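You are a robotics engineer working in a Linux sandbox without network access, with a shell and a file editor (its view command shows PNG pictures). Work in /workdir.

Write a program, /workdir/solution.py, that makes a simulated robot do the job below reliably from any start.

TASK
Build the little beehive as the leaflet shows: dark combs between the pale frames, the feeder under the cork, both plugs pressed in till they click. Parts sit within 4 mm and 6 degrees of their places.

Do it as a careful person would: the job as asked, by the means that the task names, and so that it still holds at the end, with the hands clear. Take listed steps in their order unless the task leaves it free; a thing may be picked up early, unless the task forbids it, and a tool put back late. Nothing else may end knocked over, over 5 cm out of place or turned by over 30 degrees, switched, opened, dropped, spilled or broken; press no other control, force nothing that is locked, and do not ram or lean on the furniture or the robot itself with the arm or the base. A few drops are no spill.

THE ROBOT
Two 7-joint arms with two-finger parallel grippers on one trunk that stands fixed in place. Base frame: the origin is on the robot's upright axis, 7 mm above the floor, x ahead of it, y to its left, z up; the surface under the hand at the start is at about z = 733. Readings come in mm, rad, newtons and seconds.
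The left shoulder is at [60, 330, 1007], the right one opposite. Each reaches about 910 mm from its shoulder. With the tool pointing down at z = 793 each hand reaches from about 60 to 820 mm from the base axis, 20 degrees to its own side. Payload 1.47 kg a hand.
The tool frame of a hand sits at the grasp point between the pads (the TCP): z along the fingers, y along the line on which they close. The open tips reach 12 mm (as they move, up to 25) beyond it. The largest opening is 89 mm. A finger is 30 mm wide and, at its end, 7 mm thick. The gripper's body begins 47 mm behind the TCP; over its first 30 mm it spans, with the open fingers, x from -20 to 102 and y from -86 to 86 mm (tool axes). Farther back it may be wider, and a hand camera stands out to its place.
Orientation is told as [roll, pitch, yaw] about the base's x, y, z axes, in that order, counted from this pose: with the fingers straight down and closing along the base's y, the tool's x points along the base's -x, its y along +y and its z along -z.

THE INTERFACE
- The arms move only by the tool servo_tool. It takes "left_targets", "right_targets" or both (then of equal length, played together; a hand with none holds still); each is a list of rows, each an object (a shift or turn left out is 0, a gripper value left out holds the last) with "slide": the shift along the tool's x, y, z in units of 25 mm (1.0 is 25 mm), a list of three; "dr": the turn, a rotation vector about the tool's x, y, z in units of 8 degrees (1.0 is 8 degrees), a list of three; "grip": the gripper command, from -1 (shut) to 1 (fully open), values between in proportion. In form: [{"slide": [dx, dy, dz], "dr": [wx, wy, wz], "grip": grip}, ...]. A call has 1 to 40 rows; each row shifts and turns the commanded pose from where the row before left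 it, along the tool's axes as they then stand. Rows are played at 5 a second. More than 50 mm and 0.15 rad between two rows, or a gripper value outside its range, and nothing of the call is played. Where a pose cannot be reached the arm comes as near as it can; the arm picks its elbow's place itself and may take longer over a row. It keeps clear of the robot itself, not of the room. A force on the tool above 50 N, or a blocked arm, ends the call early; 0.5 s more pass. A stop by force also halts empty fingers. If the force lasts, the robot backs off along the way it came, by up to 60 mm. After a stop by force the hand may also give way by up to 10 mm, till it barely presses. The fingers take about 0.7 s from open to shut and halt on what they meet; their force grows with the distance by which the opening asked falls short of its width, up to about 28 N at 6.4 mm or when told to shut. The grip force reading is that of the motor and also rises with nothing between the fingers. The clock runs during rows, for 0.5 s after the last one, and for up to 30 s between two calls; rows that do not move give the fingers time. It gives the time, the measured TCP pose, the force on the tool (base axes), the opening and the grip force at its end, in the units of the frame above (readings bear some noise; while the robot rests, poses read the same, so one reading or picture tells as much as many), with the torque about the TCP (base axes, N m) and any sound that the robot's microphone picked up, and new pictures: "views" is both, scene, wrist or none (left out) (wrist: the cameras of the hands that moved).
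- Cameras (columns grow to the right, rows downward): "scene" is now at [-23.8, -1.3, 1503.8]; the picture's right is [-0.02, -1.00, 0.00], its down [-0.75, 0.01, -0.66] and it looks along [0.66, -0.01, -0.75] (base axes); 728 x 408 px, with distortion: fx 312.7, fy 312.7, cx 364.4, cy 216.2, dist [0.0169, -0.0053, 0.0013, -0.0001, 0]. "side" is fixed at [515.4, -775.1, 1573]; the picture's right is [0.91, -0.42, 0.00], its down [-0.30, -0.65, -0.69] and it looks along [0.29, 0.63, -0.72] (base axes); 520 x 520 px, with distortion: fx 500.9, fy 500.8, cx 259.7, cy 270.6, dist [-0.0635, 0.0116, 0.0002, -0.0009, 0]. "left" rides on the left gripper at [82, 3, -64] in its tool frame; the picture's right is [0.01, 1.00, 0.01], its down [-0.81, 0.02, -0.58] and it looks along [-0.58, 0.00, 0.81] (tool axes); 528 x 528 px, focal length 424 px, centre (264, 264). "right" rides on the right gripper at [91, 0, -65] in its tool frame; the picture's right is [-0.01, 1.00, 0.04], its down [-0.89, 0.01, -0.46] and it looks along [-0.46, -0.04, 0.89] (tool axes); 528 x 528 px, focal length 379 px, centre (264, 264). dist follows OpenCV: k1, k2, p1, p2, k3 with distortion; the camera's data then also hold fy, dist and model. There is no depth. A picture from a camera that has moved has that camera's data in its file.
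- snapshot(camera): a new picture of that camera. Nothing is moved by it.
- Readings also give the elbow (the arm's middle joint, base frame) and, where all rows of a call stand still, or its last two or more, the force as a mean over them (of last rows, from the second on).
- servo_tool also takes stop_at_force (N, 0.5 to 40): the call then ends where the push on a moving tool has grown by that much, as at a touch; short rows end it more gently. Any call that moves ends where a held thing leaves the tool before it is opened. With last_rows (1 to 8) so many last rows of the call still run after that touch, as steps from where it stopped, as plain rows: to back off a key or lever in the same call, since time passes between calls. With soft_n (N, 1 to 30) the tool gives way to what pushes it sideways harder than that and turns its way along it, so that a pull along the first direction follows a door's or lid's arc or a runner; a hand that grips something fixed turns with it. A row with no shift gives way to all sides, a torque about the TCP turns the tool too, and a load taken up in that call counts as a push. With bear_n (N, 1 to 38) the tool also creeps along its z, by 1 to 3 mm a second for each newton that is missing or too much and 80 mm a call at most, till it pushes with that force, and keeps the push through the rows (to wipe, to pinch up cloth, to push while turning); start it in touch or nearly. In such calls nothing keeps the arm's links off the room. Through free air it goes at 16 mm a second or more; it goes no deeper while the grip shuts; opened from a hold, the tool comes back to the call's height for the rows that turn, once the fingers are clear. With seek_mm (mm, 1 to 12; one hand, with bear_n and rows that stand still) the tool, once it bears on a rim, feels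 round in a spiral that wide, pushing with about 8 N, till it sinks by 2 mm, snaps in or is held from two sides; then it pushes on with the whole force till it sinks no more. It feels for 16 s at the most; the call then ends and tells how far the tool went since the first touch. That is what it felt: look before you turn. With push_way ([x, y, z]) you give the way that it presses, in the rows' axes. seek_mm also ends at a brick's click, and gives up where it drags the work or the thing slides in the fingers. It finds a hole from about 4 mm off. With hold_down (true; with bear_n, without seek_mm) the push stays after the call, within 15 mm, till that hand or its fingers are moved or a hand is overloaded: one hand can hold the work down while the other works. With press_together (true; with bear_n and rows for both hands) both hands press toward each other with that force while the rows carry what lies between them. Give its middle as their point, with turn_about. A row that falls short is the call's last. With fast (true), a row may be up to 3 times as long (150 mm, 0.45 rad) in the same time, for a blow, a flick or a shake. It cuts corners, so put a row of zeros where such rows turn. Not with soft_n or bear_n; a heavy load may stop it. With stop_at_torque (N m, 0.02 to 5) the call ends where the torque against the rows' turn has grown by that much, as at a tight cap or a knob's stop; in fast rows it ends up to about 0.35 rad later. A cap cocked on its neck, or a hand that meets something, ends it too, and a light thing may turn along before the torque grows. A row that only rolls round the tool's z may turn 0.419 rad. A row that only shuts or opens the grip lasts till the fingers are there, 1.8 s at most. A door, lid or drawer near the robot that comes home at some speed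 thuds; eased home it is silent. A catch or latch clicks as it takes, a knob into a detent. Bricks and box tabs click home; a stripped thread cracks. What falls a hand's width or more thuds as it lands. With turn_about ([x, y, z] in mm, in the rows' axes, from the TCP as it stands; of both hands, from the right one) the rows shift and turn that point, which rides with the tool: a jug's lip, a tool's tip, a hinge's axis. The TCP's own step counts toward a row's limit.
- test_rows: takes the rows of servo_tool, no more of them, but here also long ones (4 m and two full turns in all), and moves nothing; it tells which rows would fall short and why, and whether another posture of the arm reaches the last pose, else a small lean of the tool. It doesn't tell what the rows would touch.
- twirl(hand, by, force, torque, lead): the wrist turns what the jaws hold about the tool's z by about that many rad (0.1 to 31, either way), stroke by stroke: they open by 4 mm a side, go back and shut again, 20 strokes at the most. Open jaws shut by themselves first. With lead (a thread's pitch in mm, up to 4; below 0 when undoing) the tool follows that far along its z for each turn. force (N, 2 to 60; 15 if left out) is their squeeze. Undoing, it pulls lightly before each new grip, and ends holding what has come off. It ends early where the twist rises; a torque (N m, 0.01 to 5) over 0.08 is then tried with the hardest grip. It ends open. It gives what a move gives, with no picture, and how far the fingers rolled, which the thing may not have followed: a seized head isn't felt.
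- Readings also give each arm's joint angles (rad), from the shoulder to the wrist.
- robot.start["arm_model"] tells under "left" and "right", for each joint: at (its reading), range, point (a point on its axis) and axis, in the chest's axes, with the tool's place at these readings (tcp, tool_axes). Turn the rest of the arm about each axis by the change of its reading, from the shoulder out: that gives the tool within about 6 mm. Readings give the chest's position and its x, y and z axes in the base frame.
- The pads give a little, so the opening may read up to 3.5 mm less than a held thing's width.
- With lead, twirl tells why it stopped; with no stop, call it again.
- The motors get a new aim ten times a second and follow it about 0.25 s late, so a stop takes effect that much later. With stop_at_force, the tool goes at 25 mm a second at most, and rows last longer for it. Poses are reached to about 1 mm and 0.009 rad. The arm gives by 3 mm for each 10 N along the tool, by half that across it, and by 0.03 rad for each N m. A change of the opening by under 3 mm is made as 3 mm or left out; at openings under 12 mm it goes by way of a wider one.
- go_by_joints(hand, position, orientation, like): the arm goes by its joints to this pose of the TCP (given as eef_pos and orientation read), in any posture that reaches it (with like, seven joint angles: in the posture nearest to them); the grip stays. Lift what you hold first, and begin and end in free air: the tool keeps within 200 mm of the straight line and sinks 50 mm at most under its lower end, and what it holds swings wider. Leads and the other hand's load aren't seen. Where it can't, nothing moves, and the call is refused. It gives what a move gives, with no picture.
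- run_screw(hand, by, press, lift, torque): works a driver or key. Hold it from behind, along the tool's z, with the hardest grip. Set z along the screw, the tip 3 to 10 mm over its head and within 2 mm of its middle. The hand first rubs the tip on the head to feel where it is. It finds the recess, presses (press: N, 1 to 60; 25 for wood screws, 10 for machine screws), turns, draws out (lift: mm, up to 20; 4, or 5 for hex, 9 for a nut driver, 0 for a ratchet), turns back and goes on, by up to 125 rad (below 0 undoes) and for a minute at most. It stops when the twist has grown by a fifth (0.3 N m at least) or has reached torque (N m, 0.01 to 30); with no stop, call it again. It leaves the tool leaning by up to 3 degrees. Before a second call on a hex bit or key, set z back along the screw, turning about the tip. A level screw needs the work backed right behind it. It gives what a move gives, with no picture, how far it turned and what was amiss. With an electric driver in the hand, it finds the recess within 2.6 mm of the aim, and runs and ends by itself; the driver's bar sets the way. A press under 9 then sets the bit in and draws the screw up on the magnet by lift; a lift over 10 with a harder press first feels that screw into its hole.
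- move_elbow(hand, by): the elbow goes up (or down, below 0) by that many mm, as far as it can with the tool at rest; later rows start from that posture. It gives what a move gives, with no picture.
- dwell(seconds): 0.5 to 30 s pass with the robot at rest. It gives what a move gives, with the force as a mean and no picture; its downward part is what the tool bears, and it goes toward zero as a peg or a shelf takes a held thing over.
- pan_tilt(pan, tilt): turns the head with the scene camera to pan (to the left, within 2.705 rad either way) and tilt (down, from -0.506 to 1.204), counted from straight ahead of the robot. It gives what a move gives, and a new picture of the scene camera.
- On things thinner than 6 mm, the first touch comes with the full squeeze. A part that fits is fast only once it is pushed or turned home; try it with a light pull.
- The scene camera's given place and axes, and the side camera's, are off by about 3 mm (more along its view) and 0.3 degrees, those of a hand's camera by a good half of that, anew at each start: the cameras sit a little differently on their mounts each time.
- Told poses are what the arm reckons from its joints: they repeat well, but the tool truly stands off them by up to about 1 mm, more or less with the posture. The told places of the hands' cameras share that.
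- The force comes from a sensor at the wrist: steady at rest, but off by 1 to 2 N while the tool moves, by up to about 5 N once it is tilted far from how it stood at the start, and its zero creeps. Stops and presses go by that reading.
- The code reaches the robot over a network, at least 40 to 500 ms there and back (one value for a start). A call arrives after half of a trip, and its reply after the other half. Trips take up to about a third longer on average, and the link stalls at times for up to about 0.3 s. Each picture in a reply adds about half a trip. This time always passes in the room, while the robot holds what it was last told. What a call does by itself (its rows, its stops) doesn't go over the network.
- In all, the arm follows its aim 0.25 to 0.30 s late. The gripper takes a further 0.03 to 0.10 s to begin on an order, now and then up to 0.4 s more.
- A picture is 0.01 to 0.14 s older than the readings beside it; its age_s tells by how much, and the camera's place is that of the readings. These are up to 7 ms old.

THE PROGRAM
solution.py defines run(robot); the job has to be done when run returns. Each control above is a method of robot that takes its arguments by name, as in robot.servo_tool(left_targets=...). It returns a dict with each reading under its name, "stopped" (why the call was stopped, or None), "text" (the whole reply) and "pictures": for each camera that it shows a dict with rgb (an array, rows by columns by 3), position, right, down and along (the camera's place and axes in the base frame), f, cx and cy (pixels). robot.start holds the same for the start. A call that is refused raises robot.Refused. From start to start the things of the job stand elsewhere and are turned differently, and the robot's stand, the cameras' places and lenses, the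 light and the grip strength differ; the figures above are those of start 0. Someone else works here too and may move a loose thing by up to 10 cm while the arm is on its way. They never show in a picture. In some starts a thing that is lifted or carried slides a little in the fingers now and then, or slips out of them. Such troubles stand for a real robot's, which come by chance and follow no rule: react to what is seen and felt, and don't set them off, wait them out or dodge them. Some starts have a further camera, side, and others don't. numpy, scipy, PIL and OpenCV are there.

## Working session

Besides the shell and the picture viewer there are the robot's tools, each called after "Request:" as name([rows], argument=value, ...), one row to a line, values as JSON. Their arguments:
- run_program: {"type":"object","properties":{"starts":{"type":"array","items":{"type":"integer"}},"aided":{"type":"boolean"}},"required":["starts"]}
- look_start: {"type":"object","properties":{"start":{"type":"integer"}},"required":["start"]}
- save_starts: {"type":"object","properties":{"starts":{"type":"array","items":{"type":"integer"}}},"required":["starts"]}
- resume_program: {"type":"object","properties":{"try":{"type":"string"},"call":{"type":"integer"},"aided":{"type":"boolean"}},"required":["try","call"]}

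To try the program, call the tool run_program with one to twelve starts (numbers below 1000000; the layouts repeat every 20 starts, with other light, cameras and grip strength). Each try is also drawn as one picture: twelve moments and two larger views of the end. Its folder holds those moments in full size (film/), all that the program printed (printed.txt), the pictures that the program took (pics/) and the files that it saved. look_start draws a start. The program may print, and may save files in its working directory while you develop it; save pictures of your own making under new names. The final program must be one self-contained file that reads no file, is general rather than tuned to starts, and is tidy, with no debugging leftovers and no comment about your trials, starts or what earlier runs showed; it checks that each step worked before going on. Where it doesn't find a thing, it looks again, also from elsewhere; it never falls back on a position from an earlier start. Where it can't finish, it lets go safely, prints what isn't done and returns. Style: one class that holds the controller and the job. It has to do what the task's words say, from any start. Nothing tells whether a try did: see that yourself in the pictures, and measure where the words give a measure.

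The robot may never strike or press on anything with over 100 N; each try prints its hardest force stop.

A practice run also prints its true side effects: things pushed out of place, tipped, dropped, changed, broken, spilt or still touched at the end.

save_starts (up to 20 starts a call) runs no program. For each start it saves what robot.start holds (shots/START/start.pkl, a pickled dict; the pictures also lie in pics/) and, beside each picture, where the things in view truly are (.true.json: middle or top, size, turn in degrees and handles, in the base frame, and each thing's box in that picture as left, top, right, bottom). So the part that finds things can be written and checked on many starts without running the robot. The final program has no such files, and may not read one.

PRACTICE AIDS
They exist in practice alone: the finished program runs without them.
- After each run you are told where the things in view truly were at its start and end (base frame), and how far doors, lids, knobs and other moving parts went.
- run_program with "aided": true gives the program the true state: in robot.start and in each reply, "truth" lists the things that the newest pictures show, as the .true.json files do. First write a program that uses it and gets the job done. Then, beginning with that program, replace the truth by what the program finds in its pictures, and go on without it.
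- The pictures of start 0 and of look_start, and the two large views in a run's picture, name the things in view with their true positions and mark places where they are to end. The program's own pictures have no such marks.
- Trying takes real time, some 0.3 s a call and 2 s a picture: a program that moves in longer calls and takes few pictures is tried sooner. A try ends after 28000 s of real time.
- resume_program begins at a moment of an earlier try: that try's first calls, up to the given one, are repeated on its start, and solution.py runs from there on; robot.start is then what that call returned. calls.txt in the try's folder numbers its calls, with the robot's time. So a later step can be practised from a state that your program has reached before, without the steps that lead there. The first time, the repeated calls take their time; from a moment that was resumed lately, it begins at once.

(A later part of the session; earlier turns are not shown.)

```bash
cd /workdir && cat src/35_grips.py src/50_builder.py src/55_seeing.py
```

```text
# ---------------------------------------------------------------- the leaflet's steps, and how to hold each part

def slot(number):
    """A frame's place in the body, a little toward the middle so that a finger fits beside an outer one."""
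    return shift((number - 2.5) * SLOT_PITCH * 0.99, 0, REBATE_TOP + LUG - FRAME_TOP)


# In the leaflet's order: each part with the part that takes it, and its place there.
STEPS = {
    "body": ("floor", shift(0, SEAT_Y, FLOOR_TOP)),
    "slide": ("body", shift(0, GROOVE_Y, 0)),
    "pale 1": ("body", slot(0)),
    "dark 1": ("body", slot(1)),
    "dark 2": ("body", slot(2)),
    "dark 3": ("body", slot(3)),
    "pale 2": ("body", slot(4)),
    "feeder": ("body", slot(5)),
    "crown": ("body", shift(0, 0, LEDGE_TOP + 0.7)),
    "plug": ("crown", shift(0, 0, CROWN_TOP - PLUG_STEM)),
    "cork": ("crown", shift(CORK_X, 0, CROWN_TOP - CORK_STEM)),
    "roof": ("body", shift(0, 0, RIM_TOP - ROOF_SKIRT)),
}
FRAMES, PLUGS, SIDED = ("pale", "dark", "feeder"), ("plug", "cork"), ("floor", "body", "crown", "holder")

# How far a part comes straight up to be free, and how far over its seat it meets the tight fit.
RISE = dict(floor=45, body=55, slide=60, crown=40, plug=50, cork=50, roof=50, **dict.fromkeys(FRAMES, 125))
ENTRY = dict(body=CLEAT_TOP - FLOOR_TOP, slide=GUIDE_TOP, crown=RIM_TOP - LEDGE_TOP, plug=PLUG_STEM, cork=CORK_STEM,
             roof=ROOF_SKIRT, **dict.fromkeys(FRAMES, RIM_TOP - REBATE_TOP))


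def search_pattern(kind):
    """The shifts at which a part is tried on its seat, as far apart as its play there allows."""
    steps = dict(body=(1.5, 2.5), slide=(1.3, 0.9), roof=(2.5, 2.5), **dict.fromkeys(FRAMES, (3.0, 1.2)))
    grid = np.multiply(list(itertools.product(range(-3, 4), repeat=2)), steps.get(kind, (1.0, 1.0)))
    return [np.eye(4)] + [shift(*point) for point in sorted(grid, key=norm)[:21]]


def pinch(point, heading, lean, depth, width, play, cost=0.0):
    """A grip on what ends at `point` on top, the fingers reaching `depth` below it and opening by `play`."""
    tool = pointing(heading * DEG, lean * DEG)
    corner = 4 + 9 * np.cos(lean * DEG) + 11.5 * abs(np.sin(lean * DEG))
    tool = shift(*point) @ shift(z=corner - depth) @ tool @ shift(z=13 - tip_of(width))
    return SimpleNamespace(tool=tool, width=width, opening=width + play, final=True,
                           cost=cost + (lean / 45) ** 2 + (lean < 0))


def grips_for(kind, s):
    """The ways to hold an upright part of a kit of scale s."""
    leans = (0, 15, 25, 35, 45, 55, -12)
    if kind == "floor":
        return [pinch((side * CLEAT_X * s, SEAT_Y * s, CLEAT_TOP * s), heading, lean, 8.2 * s, 10 * s, 24)
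                for side in (-1, 1) for heading in (-90, 90) for lean in leans]
    if kind == "body":
        walls = [((x, side * WALL_Y * s), heading, abs(x) / 12)
                 for side in (-1, 1) for heading in (0, 180) for x in (0, -25, 25)]
        walls += [((side * WALL_X * s, 0), heading, 2.5) for side in (-1, 1) for heading in (-90, 90)]
        return [pinch((*place, RIM_TOP * s), heading, lean, min(38, 52 - lean / 2), 12.2 * s, 22, cost)
                for place, heading, cost in walls for lean in leans]
    if kind == "slide":
        return [pinch((0, side * (16.7 - 2.2 * s), SLIDE_TOP * s), 90 * side, -8, 21 * s, 59.5 * s, 12, side / 2)
                for side in (-1, 1)]
    if kind in FRAMES:
        return [pinch((0, 0, FRAME_TOP * s), heading, lean, depth, 19 * s, play, cost + lean / 8)
                for depth, play, cost in ((8.5 if kind == "feeder" else 13, 11, 0), (8, 5, 3))
                for heading in (-90, 90) for lean in (0, 6, 12, 20, 30)]
    if kind == "crown":
        return [pinch((side * BATTEN_X * s, y, BATTEN_TOP * s), heading, lean, 12 * s, 11.5 * s, 22, abs(y) / 15)
                for side in (-1, 1) for y in (0, -30, 30) for heading in (-90, 90) for lean in leans]
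    if kind == "roof":
        return [pinch((x, 0, HANDLE_TOP * s), heading, lean, 20 * s, 17.6 * s, 22, abs(x) / 8)
                for x in (0, -20, 20) for heading in (0, 180) for lean in leans]
    radius, top = SHAPES[kind].profile.max(axis=0) * s
    return [pinch((0, 0, top), heading, lean, top - ENTRY[kind] * s - 1.8, 2 * radius, 13, lean / 6)
            for heading in range(0, 360, 15) for lean in (0, 20, 35, 50)]


def bites(point, inward, closing, width, depth, angles, offsets=(0,)):
    """Grips whose tips come along `inward`, turned about `closing` by some angles, to `depth` past a point."""
    grips = []
    for angle, offset, side in itertools.product(angles, offsets, (-1, 1)):
        tool = shift(*point)
        tool[:3, :3] = np.transpose([np.cross(side * closing, inward), side * closing, inward])
        grips.append(SimpleNamespace(tool=tool @ turn(y=angle * DEG) @ shift(offset, 0, depth - tip_of(width)),
                                     width=width, opening=width + 14, final=False, cost=1.0))
    return grips


def grips_for_fallen(kind, s):
    """More ways to hold a part. Those that are not final serve only to stand it up again."""
    fan, grips = range(-60, 61, 20), []
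    if kind in FRAMES:
        for y, z, inward in ((-59, 45, Y), (59, 45, -Y), (0, 0, Z), (0, FRAME_TOP, -Z)):
            grips += bites((0, y * s, z * s), inward, X, (25.8 if kind == "feeder" else 17.5) * s, 22, fan)
        for end, inward in itertools.product((-1, 1), (X, -X)):
            grips += bites((0, end * (59.1 * s + 18), (FRAME_TOP - LUG / 2) * s), inward, Z, LUG * s, 6, [0])
    elif kind == "slide":
        for inward in (X, -X, Z, -Z):
            grips += bites((Z - inward) * SLIDE_TOP / 2 * s, inward, Y, 6 * s, 14, fan)
        for face, heading, lean in itertools.product((-90, 90), (-90, 90), (-25, 0, 25, 40, 55)):
            grips.append(pinch((0, 0, 3 * s), heading, lean, 5.5 * s, 59.5 * s, 14))
            grips[-1].tool = shift(z=(SLIDE_TOP - 9) * s) @ turn(x=face * DEG) @ grips[-1].tool
    elif kind in PLUGS:
        (stem, _), (head, bottom), (_, top) = SHAPES[kind].profile[3:6] * s
        for yaw, (z, radius) in itertools.product(range(0, 360, 30), ((bottom / 2 - 1, stem), ((bottom + top) / 2, head))):
            grips += bites(z * Z, *turn(z=yaw * DEG)[:2, :3], 2 * radius, 4.5, (-58, -32, 32, 58), (-8, -3, 3, 8))
    return grips


def way_out(grip, tool):
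    """The direction in which open fingers come off a part."""
    return unit(Z - tool[2, 1] * tool[:3, 1]) if grip.final else -tool[:3, 2]


def like_turns(part):
    """The turns about its upright axis that leave a part looking the same."""
    return np.linspace(0, 2 * np.pi, part.form.symmetry or 12, endpoint=False)


def rests_of(part):
    """The ways in which a part stays put on a level top, from the upright one on."""
    turns = dict(slide=(90 * Y, -90 * Y), plug=(69 * Y, 90 * Y, 180 * Y), cork=(90 * Y, 180 * Y),
                 **dict.fromkeys(FRAMES, (81.7 * X, -81.7 * X)))
    points = np.vstack([*map(corners_of, part.form.boxes[:, None]), *((r, 0, z) for r, z in part.form.profile)])
    rests = [np.eye(4)] + [turn(*angles * DEG) for angles in turns.get(part.kind, ())]
    return [shift(z=-apply(rest, points)[:, 2].min()) @ rest for rest in rests]


# ---------------------------------------------------------------- the controller and the job

class HiveBuilder:
    def __init__(self, robot):
        self.robot = robot
        self.reading = robot.start
        self.arms = {hand: make_arm(robot.start["arm_model"][hand], np.array(robot.start["chest position"]))
                     for hand in HANDS}
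        self.mounts = {hand: shift(88, 0, -65) @ turn(y=-0.55) @ turn(z=np.pi / 2) for hand in HANDS}
        self.mount_errors = {hand: np.eye(4) for hand in HANDS}
        self.aims = {hand: self.tool(hand) for hand in HANDS}
        self.table, self.scale = 740.0, 0.965
        self.parts = {}
        self.table_edge = None
        self.built = ["floor"]
        self.held = None
        self.busy = "right"
        self.clicked = False
        self.setbacks = 0
        self.random = np.random.default_rng(0)

    # ------------------------------------------------------------ readings

    def tool(self, hand):
        pose = shift(*self.reading[hand + "_eef_pos"])
        pose[:3, :3] = Rotation.from_euler("xyz", self.reading[hand + "_orientation"]).as_matrix()
        return pose @ TOOL_DOWN

    def joints(self, hand):
        return np.array(self.reading[hand + "_joint angles"])

    def gap(self, hand):
        return self.reading[hand + "_finger_gap"]

    def force(self, hand):
        return np.array(self.reading[hand + "_ft_force"])

    def whim(self):
        """A random cost that grows with the setbacks of a step, so that a new go differs from the last."""
        return self.random.uniform(0, max(self.setbacks - 1, 0))

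    # ------------------------------------------------------------ seeing

    def picture(self, hand):
        view = make_view(self.robot.snapshot(camera=hand)["pictures"][hand])
        view.hand, view.tool, view.pose = hand, self.tool(hand), view.stated @ self.mount_errors[hand]
        view.fingers = view.tool, finger_boxes(self.gap(hand)) + [[-1.5], [1.5]]
        self.mounts[hand] = inverse(view.tool) @ view.pose
        return view

    def sized(self, pose):
        """A pose with nominal lengths, brought to the kit's scale."""
        return shift(*(self.scale - 1) * pose[:3, 3]) @ pose

    def add_part(self, name, pose=None):
        kind = name.split()[0]
        self.parts[name] = SimpleNamespace(name=name, kind=kind, form=resized(SHAPES[kind], self.scale),
                                           pose=pose, lost=False, facing=0.0)
        return self.parts[name]

    def others(self, *parts):
        return [other for other in self.parts.values()
                if other.pose is not None and not other.lost and not any(other is part for part in parts)]

    def solids(self, *skip):
        return [(other.pose, other.form.boxes) for other in self.others(*skip)]

    def match(self, part, views, guess, spread, pivot=None):
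        """Fits a part's pose near a guess. The spread is in mm and degrees, along the pivot's axes."""
        if pivot is None:
            pivot = shift(*apply(guess, bounds(part.form.boxes).mean(axis=0)))
        ways = np.diag(np.multiply(spread, [1, 1, 1, DEG, DEG, DEG]))[np.flatnonzero(spread)]
        solids = self.solids(part)
        before, after = np.array([inverse(view.pose) @ pivot for view in views]), inverse(pivot) @ guess
        result = fit([(view, part.form, solids + [view.fingers]) for view in views],
                     lambda values: before @ twist(values @ ways) @ after, len(ways))
        result.pose = pivot @ twist(result.values @ ways) @ after
        result.merit = (result.quality - 0.3) * result.pieces
        return result

    def has_room(self, part, pose, skip=()):
        return all(separation(pose, part.form.boxes, other.pose, other.form.boxes)[0] > -4.5
                   for other in self.others(part, *skip) if other.kind != "holder")

    def edge_maps(self, views):
        return functools.cache(lambda height: fft.fft2(np.complex64(edge_map(views, self.table + height))))

    def candidates(self, part, views, maps, rest, count):
        """The poses, with their scores, at which a part resting in a certain way may lie."""
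        if part.form.symmetry:
            yaws = np.arange(0, 360 / part.form.symmetry, 3) * DEG
        else:
            yaws = np.arange(0, 360, 360 if abs(rest[2, 2]) > 0.9 else 20) * DEG
        places = likely_places(maps, edges_from_above(part.form, rest), yaws)
        if part.kind in TINTS:
            x, y, z = apply(rest, 0.75 * bounds(part.form.boxes)[1] * Z)
            middles = places[:, :2] @ [1, 1j] + complex(x, y) * np.exp(1j * places[:, 2])
            middles = np.c_[middles.real, middles.imag, np.full(len(places), self.table + z)]
            places = places[TINTS[part.kind](*colours_at(views, middles).T[1:])]
        found = []
        while len(places) and len(found) < count:
            x, y, yaw, score = places[0]
            places = places[(norm(places[:, :2] - [x, y]) > 14) | (np.abs(wrap(places[:, 2] - yaw)) > 0.2)]
            pose = flat(x, y, self.table, yaw) @ rest
            if self.has_room(part, pose):
                found.append((pose, score))
        return found

    def find(self, part, views, maps):
        """The best match of an upright part anywhere on the table."""
        return max((self.match(part, views, pose, (3, 3, 1, 0, 0, 2 * bool(part.form.symmetry)))
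                    for pose, _ in self.candidates(part, views, maps, np.eye(4), 4)),
                   key=lambda result: result.quality, default=None)

    def calibrate_on_fingers(self, views):
        """Corrects where each camera sits on its hand by where it sees the fingers."""
        for hand in HANDS:
            own = [view for view in views if view.hand == hand]
            result = fit([(view, finger_marks(), []) for view in own],
                         lambda values: [inverse(view.stated @ shift(*3 * values)) @ view.tool for view in own], 3)
            self.mount_errors[hand] = shift(*3 * result.values * is_sure(result))
            for view in own:
                view.pose = view.stated @ self.mount_errors[hand]

    def calibrate(self, views):
        """Fits the cameras' mounts, the table's height and the kit's scale together with the parts' places."""
        parts = self.others()

        def state(values):
            errors = {hand: self.mount_errors[hand] @ twist(six * [3, 3, 4, 0.004, 0.004, 0.004])
                      for hand, six in zip(HANDS, values[2:14].reshape(2, 6))}
            table = self.table + 5 * values[0]
            poses = [flat(*part.pose[:2, 3] + 3 * change[:2], table, yaw_of(part.pose) + change[2] * DEG)
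                     for part, change in zip(parts, values[14:].reshape(-1, 3))]
            return table, self.scale + 0.01 * values[1], errors, poses

        def place(values):
            _, scale, errors, poses = state(values)
            cameras = np.array([inverse(view.stated @ errors[view.hand]) for view in views])
            return np.vstack([cameras @ np.array([view.tool for view in views])]
                             + [cameras @ pose @ np.diag([scale, scale, scale, 1]) for pose in poses])

        sights = [(view, finger_marks(), []) for view in views]
        sights += [(view, SHAPES[part.kind], self.solids(part) + [view.fingers]) for part in parts for view in views]
        result = fit(sights, place, 14 + 3 * len(parts), (9, 6, 4, 3, 3))
        self.table, self.scale, self.mount_errors, poses = state(result.values)
        for part, pose in zip(parts, poses):
            self.add_part(part.name, pose)
        for view in views:
            view.pose = view.stated @ self.mount_errors[view.hand]

    def find_table(self, views):
        """A first measure of the table's height and the kit's scale, from the roof."""
        found = []
        for self.table, self.scale in itertools.product(range(716, 770, 12), (0.92, 0.965, 1.01)):
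            roof = self.add_part("roof")
            for pose, score in self.candidates(roof, views, self.edge_maps(views), np.eye(4), 1):
                found.append((score, self.scale, pose))
        _, scale, pose = max(found, key=lambda item: item[0])
        cameras = np.array([inverse(view.pose) @ pose for view in views])
        spread = np.array([3, 3, 5, 1.5 * DEG])
        values = fit([(view, SHAPES["roof"], [view.fingers]) for view in views], lambda values: cameras
                     @ flat(*values[:4] * spread) @ np.diag([scale + 0.02 * values[4]] * 3 + [1]), 5).values
        self.table, self.scale = pose[2, 3] + values[2] * spread[2], scale + 0.02 * values[4]

    def map_table(self, views):
        """Finds the table's outline by its colour, and the leaflet that leans on it by its whiteness."""
        points = np.insert(GRID[::2, ::2], 2, self.table, axis=2)
        colours = colours_at(views, points.reshape(-1, 3)).reshape(points.shape)
        near = np.min([distance(points, part.pose, bounds(part.form.boxes)[None]) for part in self.others()], axis=0)
        usual = np.nanmedian(colours[(near > 20) & (near < 100)], axis=0)
        colours[near < 8] = usual
        alike = np.uint8(norm((colours - usual)[..., 1:]) < 0.4 * norm(usual[1:]))
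        patches, _ = cv2.findContours(cv2.morphologyEx(alike, cv2.MORPH_OPEN, np.ones((5, 5))),
                                      cv2.RETR_EXTERNAL, cv2.CHAIN_APPROX_NONE)
        corners = cv2.convexHull(max(patches, key=cv2.contourArea))[:, 0]
        self.table_edge = np.float32(points[corners[:, 1], corners[:, 0], :2])

        whiteness = colours[..., 0] - norm(colours[..., 1:]) - usual[0] + norm(usual[1:])
        whiteness = np.clip(np.nan_to_num(whiteness, nan=1.0), 0.3, 0.8)
        inland = self.inland(points) > 90
        around = np.insert(GRID[:162:2, :162:2] - GRID[80, 80], 2, 0, axis=2)
        found = []
        for yaw in np.arange(-24, 25, 2) * DEG:
            x, y, _ = np.moveaxis(apply(turn(z=-yaw), around), -1, 0)
            weights = np.where(np.abs(y) < 206, np.sign(x), -1) * (np.abs(x - 20) < 60) * (np.abs(y) < 290)
            scores = np.where(inland, cv2.filter2D(whiteness, -1, weights), -np.inf)
            found.append((scores.max(), flat(*points.reshape(-1, 3)[scores.argmax()], yaw) @ turn(y=-60 * DEG)))
        self.add_part("leaflet", max(found, key=lambda item: item[0])[1]).form = SHAPES["leaflet"]

    def inland(self, points):
        """How far points lie inside the table's outline."""
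        normals = (np.roll(self.table_edge, -1, axis=0) - self.table_edge)[:, ::-1] * [1, -1]
        normals *= np.sign(np.sum(normals * (self.table_edge.mean(axis=0) - self.table_edge)))
        return np.min((points[..., :2] @ normals.T - np.sum(normals * self.table_edge, axis=1)) / norm(normals), axis=-1)

    def turn_about(self, part, views):
        """Turns a nearly symmetric part half round if all views so far favour that."""
        results = [self.match(part, views, part.pose @ turn(z=yaw), (1, 1, 0, 0, 0, 0.3)) for yaw in (0, np.pi)]
        lead = part.facing + results[0].merit - results[1].merit
        part.facing = abs(lead)
        self.shift_part(part, results[int(lead < 0)].pose)

    def find_teeth(self, slide, views):
        """Turns the pose of the nearly square slide so that its dark teeth lie along its lower edge."""
        middle = shift(z=SLIDE_TOP / 2 * self.scale)
        poses = [slide.pose @ middle @ turn(y=quarter * np.pi / 2) @ inverse(middle) for quarter in range(4)]
        scores = np.array([0.1 * pose[2, 2] for pose in poses])
        for (index, pose), view in itertools.product(enumerate(poses), views):
            face = 3 * np.sign(apply(inverse(pose), view.pose[:3, 3])[1])
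            points = apply(pose, self.scale * np.array([(x, face, z) for z in (6, 9, 18, 21) for x in range(-15, 16)]))
            if unhidden(view.pose[:3, 3], points, self.solids(slide)).all():
                band, plain = colours_at([view], points)[:, 0].reshape(2, -1).mean(axis=1)
                scores[index] += np.nan_to_num(plain - band)
        slide.pose = self.measure(slide, views, poses[scores.argmax()]).pose

    def sort_frames(self, views):
        """Names what hangs in the rack by the colour of its top bar."""
        seats = [self.parts["rack"].pose @ self.sized(seat) for seat in RACK_SEATS]
        spots = self.scale * np.array([(x, y, FRAME_TOP) for x in (-3, 3) for y in (-52, -49, -25, 25, 49, 52)])
        light, red, _ = np.transpose([np.nanmean(colours_at(views, apply(seat, spots)), axis=0) for seat in seats])
        paleness = np.where(red == red.min(), np.inf, light - red)
        for index, name in zip(np.argsort(paleness), ("dark 1", "dark 2", "dark 3", "pale 1", "pale 2", "feeder")):
            self.add_part(name, seats[index])

    def take_stock(self, views):
        """Finds everything on the table in the views. Gives the name of a thing that it misses, if any."""
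        self.parts = {}
        self.calibrate_on_fingers(views)
        self.find_table(views)
        for names, least in ((("roof", "crown", "floor", "body", "full_rack"), 0.27), (("slide", "plug", "cork"), 0.36)):
            maps = self.edge_maps(views)
            for name in names:
                result = self.find(self.add_part(name), views, maps)
                if result is None or result.quality < least:
                    return name
                self.parts[name].pose = result.pose
            if "full_rack" in names:
                self.calibrate(views)
                self.add_part("rack", self.parts.pop("full_rack").pose)
                self.sort_frames(views)
        slide = self.parts["slide"].pose
        self.add_part("holder", flat(*slide[:2, 3], self.table, yaw_of(slide)))
        for name in SIDED:
            self.turn_about(self.parts[name], views)
        self.map_table(views)
        return None

    def survey(self):
        views = []
        for hand in HANDS:
            side = 1 if hand == "left" else -1
            for x, y, z, heading, lean in SURVEY:
                tool = shift(x, side * y, z) @ pointing(side * heading * DEG, lean * DEG)
                self.travel(hand, postures(self.arms[hand], tool)[0][0])
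                views.append(self.picture(hand))
        return views

    def look(self, points, span, count):
        """Takes pictures of some points from `count` directions, from about `span` away."""
        hand = min(HANDS, key=lambda hand: norm(points.mean(axis=0) - self.arms[hand].shoulder) - 120 * (hand == self.busy))
        if self.gap(hand) < 80:
            self.set_gap(hand, 89)
        solids = self.solids()
        options, views = [], []
        for heading, lean, far in itertools.product(range(0, 360, 30), (0, 20, 45, 62), (1, 1.25, 1.6)):
            tool = pointing(heading * DEG, lean * DEG)
            tool[:3, 3] = points.mean(axis=0) - apply(tool @ self.mounts[hand], [0, -0.06 * span * far, span * far])
            joints, costs = postures(self.arms[hand], tool)
            if len(joints) and self.clearance(hand, joints[0], 89)[0] > 35:
                camera = tool @ self.mounts[hand]
                cost = costs[0] + 3 * far - 4 * unhidden(camera[:3, 3], points, solids).mean() + self.whim()
                options.append(SimpleNamespace(joints=joints[0], along=camera[:3, 2], cost=cost))
        while options and len(views) < count:
            options.sort(key=lambda option: option.cost + 0.3 * norm(option.joints - self.joints(hand))
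                         + sum(8 * max(option.along @ view.pose[:3, 2] - 0.65, 0) for view in views))
            with contextlib.suppress(LookupError):
                self.travel(hand, options.pop(0).joints)
                views.append(self.picture(hand))
        if not views:
            raise RuntimeError("no camera could be brought to look")
        return views

    def look_at(self, part, count=2):
        eye = apply(inverse(part.pose), part.pose[:3, 3] + 600 * Z)
        points = apply(part.pose, edges_from(part.form, eye)[:, :3])
        points = points[(points[:, 2] > points[:, 2].max() - 30) | (tilt_of(part.pose) > 0.2)]
        return self.look(points, 150 + 0.5 * norm(np.ptp(points, axis=0)), count)

    def shift_part(self, part, pose):
        """Notes a new pose of a part. What is built moves as one."""
        change = pose @ inverse(part.pose)
        for other in [self.parts[name] for name in self.built] if part.name in self.built else [part]:
            other.pose = change @ other.pose

    def at_rest(self, part, pose):
        """The upright pose on the table, in the rack or at its seat's height that a part's pose comes near; or None."""
        levels = [self.table]
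        if part.name in STEPS:
            levels.append(self.seat(part)[2, 3])
        if part.kind in FRAMES:
            levels.append(self.table + RACK_SEATS[0][2, 3] * self.scale)
        corners = corners_of(part.form.boxes)
        for level in levels:
            rest = flat(*apply(pose, corners.max(axis=0) * Z)[:2], level, yaw_of(pose))
            if np.abs(apply(pose - rest, corners)[:, 2]).max() < 3.7 and tilt_of(pose) < 0.1 + 0.1 * (part.kind in PLUGS):
                return rest
        return None

    def measure(self, part, views, guess, spread=3.0):
        """Fits a part near a guess: upright and at rest, unless the views plainly show it otherwise."""
        tilt, yaw = (2, spread / 2) if part.form.symmetry else (6, 6 * (abs(guess[2, 2]) < 0.8))
        free = self.match(part, views, guess, (spread, spread, 4, tilt, tilt, yaw))
        rests = [self.at_rest(part, pose) for pose in (guess, free.pose)]
        best = max((self.match(part, views, rest, (spread, spread, 0, 0, 0, yaw)) for rest in rests if rest is not None),
                   key=lambda result: result.quality, default=free)
        return free if rests[1] is None and free.quality > best.quality + 0.08 else best

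    def track(self, part, views, weakest):
        """Corrects a part's pose if the views show it about there."""
        result = self.measure(part, views, part.pose)
        if not is_sure(result, weakest) or part.name in self.built and self.at_rest(part, result.pose) is None:
            return False
        self.shift_part(part, result.pose)
        return True

    def sightings(self, part, views):
        """The matches of a part in any pose, anywhere in the views, the best first."""
        rests, maps = rests_of(part)[:1], self.edge_maps(views)
        if part.kind in PLUGS:
            tops = [apply(self.parts[name].pose, top * self.scale * Z)[2] - self.table
                    for name, top in (("floor", FLOOR_TOP), ("crown", CROWN_TOP), ("roof", ROOF_TOP))]
            rests = [shift(z=top) @ rest for top in [0] + tops for rest in rests_of(part)]
        poses = [pose for rest in rests for pose, _ in self.candidates(part, views, maps, rest, 3)]
        if part.kind not in PLUGS:
            edges = edges_in_space(views, self.table + np.arange(-4, 250, 1.5))
            edges = edges[(edges[:, 2] > self.table + 3) & (self.inland(edges) > -20)]
            for solid in self.solids(part):
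                edges = edges[distance(edges[:, :3], *solid) > 3.5]
            poses += poses_on_edges(edges, part.form)[:10]
        results = [self.measure(part, views, pose) for pose in poses]
        return sorted((result for result in results if is_sure(result, 0.28)), key=lambda result: -result.merit)

    def search(self, part, views):
        """Looks for a part in some views, and then closely at what may be it. Tells whether it was there."""
        knocked = [other for other in self.others(part) if part.kind in FRAMES and other.kind in FRAMES
                   and other.name not in self.built and not self.track(other, views, 0.3)]
        before = part.pose, part.lost
        for result in [result for result in self.sightings(part, views) if self.has_room(part, result.pose, knocked)
                       and all(norm(apply(other.pose - result.pose, 70 * Z)) > 20 for other in knocked)][:2]:
            self.shift_part(part, result.pose)
            part.lost = False
            close = self.look_at(part, 4)
            if part.kind in PLUGS:
                part.pose = (self.sightings(part, close) or [result])[0].pose
            if part.kind == "slide":
                self.find_teeth(part, close)
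            if self.track(part, close, 0.3):
                part.facing = 0.0
                return True
            self.shift_part(part, before[0])
            part.lost = before[1]
        return False

    def locate(self, part):
        """Measures where a part lies, and searches for it if it has gone from where it was."""
        if part.lost or not self.track(part, self.look_at(part), 0.33):
            last = part.pose[:2, 3].copy()
            places = sorted(itertools.product((400, 750), (-380, 0, 380)), key=lambda place: norm(place - last))
            if not any(self.search(part, self.look(np.array([[*place, self.table + 40]]), 380, 6))
                       for place in [last] + places):
                raise RuntimeError(f"the {part.name} was not found")
        if part.kind in SIDED and part.facing < 25:
            sides = apply(part.pose, corners_of(part.form.boxes) * [0, 1.1, 0] + 15 * Z)
            self.turn_about(part, self.look(sides, 300, 5))
```

```bash
cd /workdir && cat src/60_moving.py src/65_planning.py
```

```text
    # ------------------------------------------------------------ keeping clear

    def gripper(self, hand, gap):
        return gripper_boxes(gap, self.mounts[hand][:3, 3])

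    def room(self, poses, boxes, skip=()):
        """For each pose of a solid, how far it stays from the things on the table, up to 50 mm."""
        room = np.full(len(poses), 50.0)
        for other in self.others(*skip):
            near = separation(poses, bounds(boxes)[None], other.pose, bounds(other.form.boxes)[None]) < room
            if near.any():
                room[near] = np.minimum(room[near], separation(poses[near], boxes, other.pose, other.form.boxes))
        return room

    def clearance(self, hand, joints, gap, skip=(), load=None):
        """For rows of joint angles, how far the arm, its gripper and its load stay from everything."""
        tools, balls = forward(self.arms[hand], joints)
        skip = (*skip, load.part) if load else skip
        fixed = np.array([[(170, -2000, 0), (2000, 2000, self.table)], [(-200, -230, 0), (125, 230, 1700)]])
        solids = [(other.pose, bounds(other.form.boxes)[None]) for other in self.others(*skip)]
        solids.append((np.eye(4), np.array([fixed[0], [(-200, -110, 0), (100, 110, 1700)]])))
        rooms = [np.min(distance(balls, *solid) - ARM_BALLS, axis=1) for solid in solids]
        moving = [(tools, self.gripper(hand, gap))]
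        for poses, boxes in moving + ([(tools @ load.pose, load.part.form.boxes)] if load else []):
            rooms += [self.room(poses, boxes, skip), separation(poses, boxes, np.eye(4), fixed)]
        return np.min(rooms, axis=0)

    def routes(self, hand, goal):
        """Yields ways through joint space to a posture that keep clear, the shortest first."""
        arm, start = self.arms[hand], self.joints(hand)

        def raised(joints):
            tool = forward(arm, joints)[0][0]
            inward = (arm.shoulder - tool[:3, 3])[:2]
            found = [[], [joints - [0, 0.2, 0, 0, 0, 0.2, 0]]]
            for back, up in ((0, 70), (20, 140), (60, 110), (120, 170), (60, 240)):
                options, costs = postures(arm, shift(*inward * back / norm(inward), up) @ tool)
                if len(options):
                    found.append([options[np.argmin(norm(options - joints) + 0.2 * costs)]])
            return found

        def keeps_clear(stops):
            path = np.vstack([np.linspace(a, b, 3 + int(np.abs(b - a).max() / 0.035)) for a, b in zip(stops, stops[1:])])
            places = forward(arm, path)[0][:, :3, 3]
            room = self.clearance(hand, path, self.gap(hand), load=self.held)
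            needed = [min(room[end] - 2, 0.6 * room[end]) + 0.1 * norm(places - places[end]) for end in (0, -1)]
            return np.all(room >= np.minimum(np.min(needed, axis=0), 28))

        ways = []
        for first, last in itertools.product(raised(start), raised(goal)):
            middle = (([start] + first)[-1] + (last + [goal])[0]) / 2
            folded = np.r_[middle[0], 0.1, 0, 1.55, 0, 1.45, middle[6]]
            ways += [np.array([start, *first, *via, *last, goal]) for via in ([], [(middle + folded) / 2], [folded])]
        ways.sort(key=lambda stops: np.sum(norm(np.diff(stops, axis=0) * [1.5, 2, 1, 1, 0.7, 0.7, 0.3]) + 0.15))
        return (stops[1:] for stops in ways if keeps_clear(stops))

    def low_path(self, goal):
        """Tool poses that carry the held part to a posture steadily and no higher than needed; or None."""
        held = self.held
        arm, joints = self.arms[held.hand], self.joints(held.hand)
        start, (middle, end) = self.aims[held.hand], forward(arm, [(joints + goal) / 2, goal])[0]
        halfway = between(start, end, 0.5)
        if apart(halfway, middle)[1] > np.pi / 2:
            halfway[:2, :3] *= -1
        moving = ((np.eye(4), self.gripper(held.hand, held.width)), (held.pose, bounds(held.part.form.boxes)[None]))
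        levels, found = min(start[2, 3], end[2, 3]) + np.arange(0, 330, 15), []
        for bow in (0, 1, 2):
            via = shift(*bow * (middle - halfway)[:2, 3]) @ halfway
            path = np.array([start, *steps_between(start, via, 26), *steps_between(via, end, 26)])
            ladder = np.repeat([path], len(levels), axis=0)
            ladder[..., 2, 3] = levels[:, None]
            tight = False
            for pose, boxes in moving:
                tight |= self.room(ladder.reshape(-1, 4, 4) @ pose, boxes, [held.part]).reshape(len(levels), -1) < 22
                tight |= lowest(ladder @ pose, boxes) < self.table + 22
            heights = np.max(np.where(tight, levels[:, None] + 15, levels[0]), axis=0)
            heights[[0, -1]] = path[[0, -1], 2, 3]
            order = np.arange(len(path))
            path[:, 2, 3] = np.max(heights - 18 * np.abs(order - order[:, None]), axis=1)
            path = [*steps_between(start, path[0], 20), *path[1:], *steps_between(path[-1], end, 20)]
            angles = follow(arm, joints, path)
            if (np.all(np.abs(angles - arm.limits.mean(axis=1)) < np.ptp(arm.limits, axis=1) / 2 - 0.08)
                    and np.abs(np.diff(angles, axis=0)).max() < 0.3
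                    and np.abs(forward(arm, angles)[0] - path).max() < 2
                    and self.clearance(held.hand, angles, held.width, load=held).min() > 3):
                found.append((np.sum(heights - levels[0] + 100), path))
        return min(found, key=lambda item: item[0], default=(0, None))[1]

    def stance(self, hand, tool, gap, away, skip=(), margin=3.0):
        """The posture from which a hand comes straight to a pose from `away` off it, with its cost; or None."""
        if tool[2, 2] > 0.2 or lowest(tool, self.gripper(hand, gap)) < self.table + margin:
            return None
        low, costs = postures(self.arms[hand], tool)
        high, high_costs = postures(self.arms[hand], shift(*away) @ tool) if len(low) else ((), ())
        if not len(high):
            return None
        totals = (costs[:, None] + high_costs) / 2 + np.sum((low[:, None] - high)[..., ::2] ** 2, axis=2)
        i, j = np.unravel_index(totals.argmin(), totals.shape)
        room = self.clearance(hand, [low[i], high[j]], gap, skip).min()
        if room < margin:
            return None
        return SimpleNamespace(joints=high[j], cost=totals[i, j] + 3 / (1 + room - margin))

    # ------------------------------------------------------------ moving

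    def note(self, reply, hand, aim):
        """Takes in the reply to a move, after which the hand is told to be at `aim`."""
        self.reading = reply
        self.aims[hand] = self.tool(hand) if reply["stopped"] or aim is None else aim
        self.clicked |= any(sound in str(reply.get("heard")) for sound in ("snap", "click"))
        if self.held and self.gap(hand) < 0.55 * self.held.width:
            held, self.held = self.held, None
            held.part.pose, held.part.lost = self.tool(hand) @ held.pose, True
            raise RuntimeError(f"the {held.part.name} slipped out of the fingers")
        return reply["stopped"]

    def servo(self, hand, rows, aim, **options):
        return self.note(self.robot.servo_tool(**{hand + "_targets": rows}, **options), hand, aim)

    def sweep(self, hand, poses, **options):
        """Moves the tool through poses, one a row. Gives why it stopped early, if it did."""
        changes = inverse([self.aims[hand], *poses[:-1]]) @ poses
        rows = [dict(slide=(change[:3, 3] / 25).tolist(), dr=(rotvec(change) / (8 * DEG)).tolist())
                for change in changes]
        for first in range(0, len(rows), 40):
            stopped = self.servo(hand, rows[first:first + 40], poses[:first + 40][-1], **options)
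            if stopped:
                return stopped
        return None

    def glide(self, hand, target, step=20.0, **options):
        """Moves the tool on a straight line, by `step` mm a row."""
        return self.sweep(hand, steps_between(self.aims[hand], target, step), **options)

    def reach(self, hand, target, step=20.0, **options):
        """Glides through free air and makes up for what the arm sags or falls short."""
        before = self.force(hand)
        for _ in range(2):
            stopped = self.glide(hand, target, step, **options)
            length, angle = apart(self.tool(hand), target)
            if stopped and length > 2.5:
                raise RuntimeError("the hand met something on its way")
            if stopped or length < 1.4 and angle < 0.009 or norm(self.force(hand) - before) > 2.5:
                return
            self.aims[hand] = self.tool(hand)
        if length > 4 or angle > 0.03:
            raise RuntimeError("the arm fell short of its aim")

    def bear(self, hand, force, poses=None, **options):
        """Presses straight down, while going through some poses or else giving way to all sides."""
        if poses is None:
            poses, options = [self.aims[hand]] * 12, dict(options, soft_n=2)
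        self.sweep(hand, poses, bear_n=force, push_way=(-self.aims[hand][2, :3]).tolist(), **options)
        self.aims[hand] = self.tool(hand)

    def set_gap(self, hand, gap):
        grip = float(np.clip(gap / 44.5 - 1, -1, 1))
        self.servo(hand, [dict(grip=grip)] * 2, self.aims[hand])

    def travel(self, hand, goal, gap=None):
        """Takes an arm to a posture, after parking the other one."""
        if self.busy not in (None, hand):
            self.park(self.busy)
        self.busy = hand
        if gap is not None:
            self.set_gap(hand, gap)
        for attempt in range(6):
            stops = next(itertools.islice(self.routes(hand, goal), attempt ** 2, None), ())
            try:
                for joints in stops:
                    tool = forward(self.arms[hand], joints)[0][0]
                    angles = Rotation.from_matrix((tool @ TOOL_DOWN)[:3, :3]).as_euler("xyz")
                    if self.note(self.robot.go_by_joints(hand=hand, position=tool[:3, 3].tolist(),
                                                         orientation=angles.tolist(), like=joints.tolist()), hand, tool):
                        raise RuntimeError("the arm was stopped on its way")
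            except self.robot.Refused:
                continue
            if len(stops):
                return
        raise LookupError("the arm found no free way")

    def park(self, hand):
        side = 1 if hand == "left" else -1
        self.travel(hand, postures(self.arms[hand], shift(250, side * 600, 1100) @ pointing(side * 50 * DEG))[0][0])
        self.busy = None

    # ------------------------------------------------------------ choosing grips and places

    def seat(self, part):
        base, place = STEPS[part.name]
        return self.parts[base].pose @ self.sized(place)

    def grips(self, part):
        grips = grips_for(part.kind, self.scale)
        if tilt_of(part.pose) > 0.4:
            grips += grips_for_fallen(part.kind, self.scale)
        return [(hand, grip) for grip in grips for hand in HANDS
                if separation(grip.tool, self.gripper(hand, grip.opening), np.eye(4), part.form.boxes)[0] > 0]

    def touches(self, part):
        """The ways to set the shut fingers on the middle of a part, as it lies now."""
        corners = apply(part.pose, corners_of(part.form.boxes))
        point = (*corners.mean(axis=0)[:2], corners[:, 2].max())
        touches = [pinch(point, heading, lean, 0, 0, 0, lean / 10)
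                   for heading in range(0, 360, 30) for lean in (0, 20, 35, 50, 62)]
        for touch in touches:
            touch.tool = inverse(part.pose) @ touch.tool
        return list(itertools.product(HANDS, touches))

    def picks(self, part, pose, grips):
        """The ways to take a part from a pose, the best first."""
        picks = []
        for hand, grip in grips:
            tool = pose @ grip.tool
            away = way_out(grip, tool) * (RISE[part.kind] if grip.final else 50)
            if stance := self.stance(hand, tool, grip.opening, away, [part], 0.0):
                picks.append(SimpleNamespace(hand=hand, grip=grip, joints=stance.joints,
                                             cost=stance.cost + grip.cost + self.whim()))
        return sorted(picks, key=lambda pick: pick.cost)

    def hang_height(self, part, tool, width):
        """How far over its seat a frame is let go, since only the fingers' thin ends fit beside it."""
        return (part.kind in FRAMES) * (FRAME_TOP * self.scale - apply(tool, [0, 0, tip_of(width) - 8.5])[2])

    def put(self, part, hand, grip, goal, joints=None):
        """The best way to set a part on a goal, in any of the turns in which it looks the same; or None."""
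        stances, away = [], goal[:3, :3] @ [0, -30 * (part.kind == "slide"), 0] + [0, 0, RISE[part.kind]]
        goal = shift(z=grip.final * self.hang_height(part, grip.tool, grip.width)) @ goal
        for yaw in like_turns(part):
            stance = self.stance(hand, goal @ turn(z=yaw) @ grip.tool, grip.width, away, [part], -2.5)
            if stance:
                stance.cost += 0 if joints is None else 0.25 * norm(stance.joints - joints)
                stances.append(SimpleNamespace(yaw=yaw, **vars(stance)))
        return min(stances, key=lambda stance: stance.cost, default=None)

    def free_places(self, part, poses, margin):
        """Those of some poses in which a part lies on the table, clear of all else."""
        box = bounds(part.form.boxes)
        corners = np.insert(corners_of(part.form.boxes), 3, 1, axis=1)
        poses = poses[self.inland(corners @ poses.transpose(0, 2, 1)).min(axis=1) > 25]
        return poses[self.room(poses, box[None], [part]) > margin]

    def spots(self, part, rest):
        """Free places on the table for a part resting in a certain way, near to it and to its seat."""
        spots = np.array([flat(x, y, self.table, yaw * DEG) @ rest for x in range(340, 720, 30)
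                          for y in range(-540, 541, 45) for yaw in range(0, 360, 30)])
        spots = self.free_places(part, spots, 35)
        detours = sum(norm(spots[:, :2, 3] - pose[:2, 3]) for pose in (part.pose, self.seat(part)))
        return spots[np.argsort(detours + self.random.uniform(0, 400, len(spots)))[:120]]

    def plan(self, part):
        """How to take a part, and where to set it down for a new grip if it can't go straight to its seat."""
        grips, seat = self.grips(part), self.seat(part)
        picks = self.picks(part, part.pose, grips)
        direct = [(pick.cost + pick.grip.cost + put.cost, (pick, None))
                  for pick in [pick for pick in picks if pick.grip.final][:30]
                  if (put := self.put(part, pick.hand, pick.grip, seat, pick.joints))]
        cost, choice = min(direct, key=lambda item: item[0], default=(np.inf, (None, None)))
        if not picks or cost < picks[0].cost + 5:
            return choice
        finals = sorted(((put.cost + 2 * grip.cost, hand, grip) for hand, grip in grips
                         if grip.final and grip.cost < 2 and (put := self.put(part, hand, grip, seat))),
                        key=lambda item: item[0])[:6]
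        for index, rest in enumerate(rests_of(part)):
            if index and (cost < np.inf or tilt_of(rest) > tilt_of(part.pose) - 0.6):
                break
            turns = rest @ np.array([turn(z=yaw) for yaw in like_turns(part)])
            able = [pick for pick in picks
                    if lowest(turns @ pick.grip.tool, self.gripper(pick.hand, pick.grip.width)).max() > -2]
            for pick, spot in itertools.product(able[:8], self.spots(part, rest)):
                put = pick.cost + 5 < cost and self.put(part, pick.hand, pick.grip, spot, pick.joints)
                if put and pick.cost + put.cost + 5 < cost:
                    onward = [1.0] if index else [again.cost + last for last, *final in finals
                                                  for again in self.picks(part, spot, [final])]
                    total = pick.cost + put.cost + min(onward, default=np.inf) + 4
                    if total < cost:
                        cost, choice = total, (pick, spot)
        return choice

    def way_to_site(self):
        """Poses through which the floor can slide to where both hands work at ease; none if it lies there."""
        floor = self.parts["floor"]
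        box = bounds(floor.form.boxes)[None]

        def unease(poses):
            middles = (poses @ self.sized(STEPS["body"][1]))[:, :2, 3]
            stretch = np.max([norm(middles - arm.shoulder[:2]) for arm in self.arms.values()], axis=0)
            crowding = 50 - self.room(poses, box + [[0, 0, 0], [0, 0, 150]], [floor])
            return (np.maximum(stretch - 530, 0) + np.maximum(430 - middles[:, 0], 0) + crowding ** 2 / 15
                    + 0.1 * norm(poses[:, :2, 3] - floor.pose[:2, 3]))

        here = unease(floor.pose[None])[0]
        sites = np.array([flat(x, y, self.table, yaw_of(floor.pose))
                          for x in range(360, 660, 15) for y in range(-150, 151, 15)])
        sites = self.free_places(floor, sites, 10)
        least = min(10, self.room(floor.pose[None], box, [floor])[0] - 0.5)
        for cost, site in sorted(zip(unease(sites), sites), key=lambda item: item[0]):
            if cost > here - 45:
                break
            middle = between(floor.pose, site, 0.5)
            for far, angle in [(0, 0), *itertools.product((30, 60), np.arange(8) * np.pi / 4)]:
                stops = [floor.pose, shift(far * np.cos(angle), far * np.sin(angle)) @ middle, site]
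                path = [between(a, b, share) for a, b in zip(stops, stops[1:]) for share in np.linspace(0, 1, 12)]
                if self.room(np.array(path), box, [floor]).min() > least:
                    return stops[1:]
        return []
```

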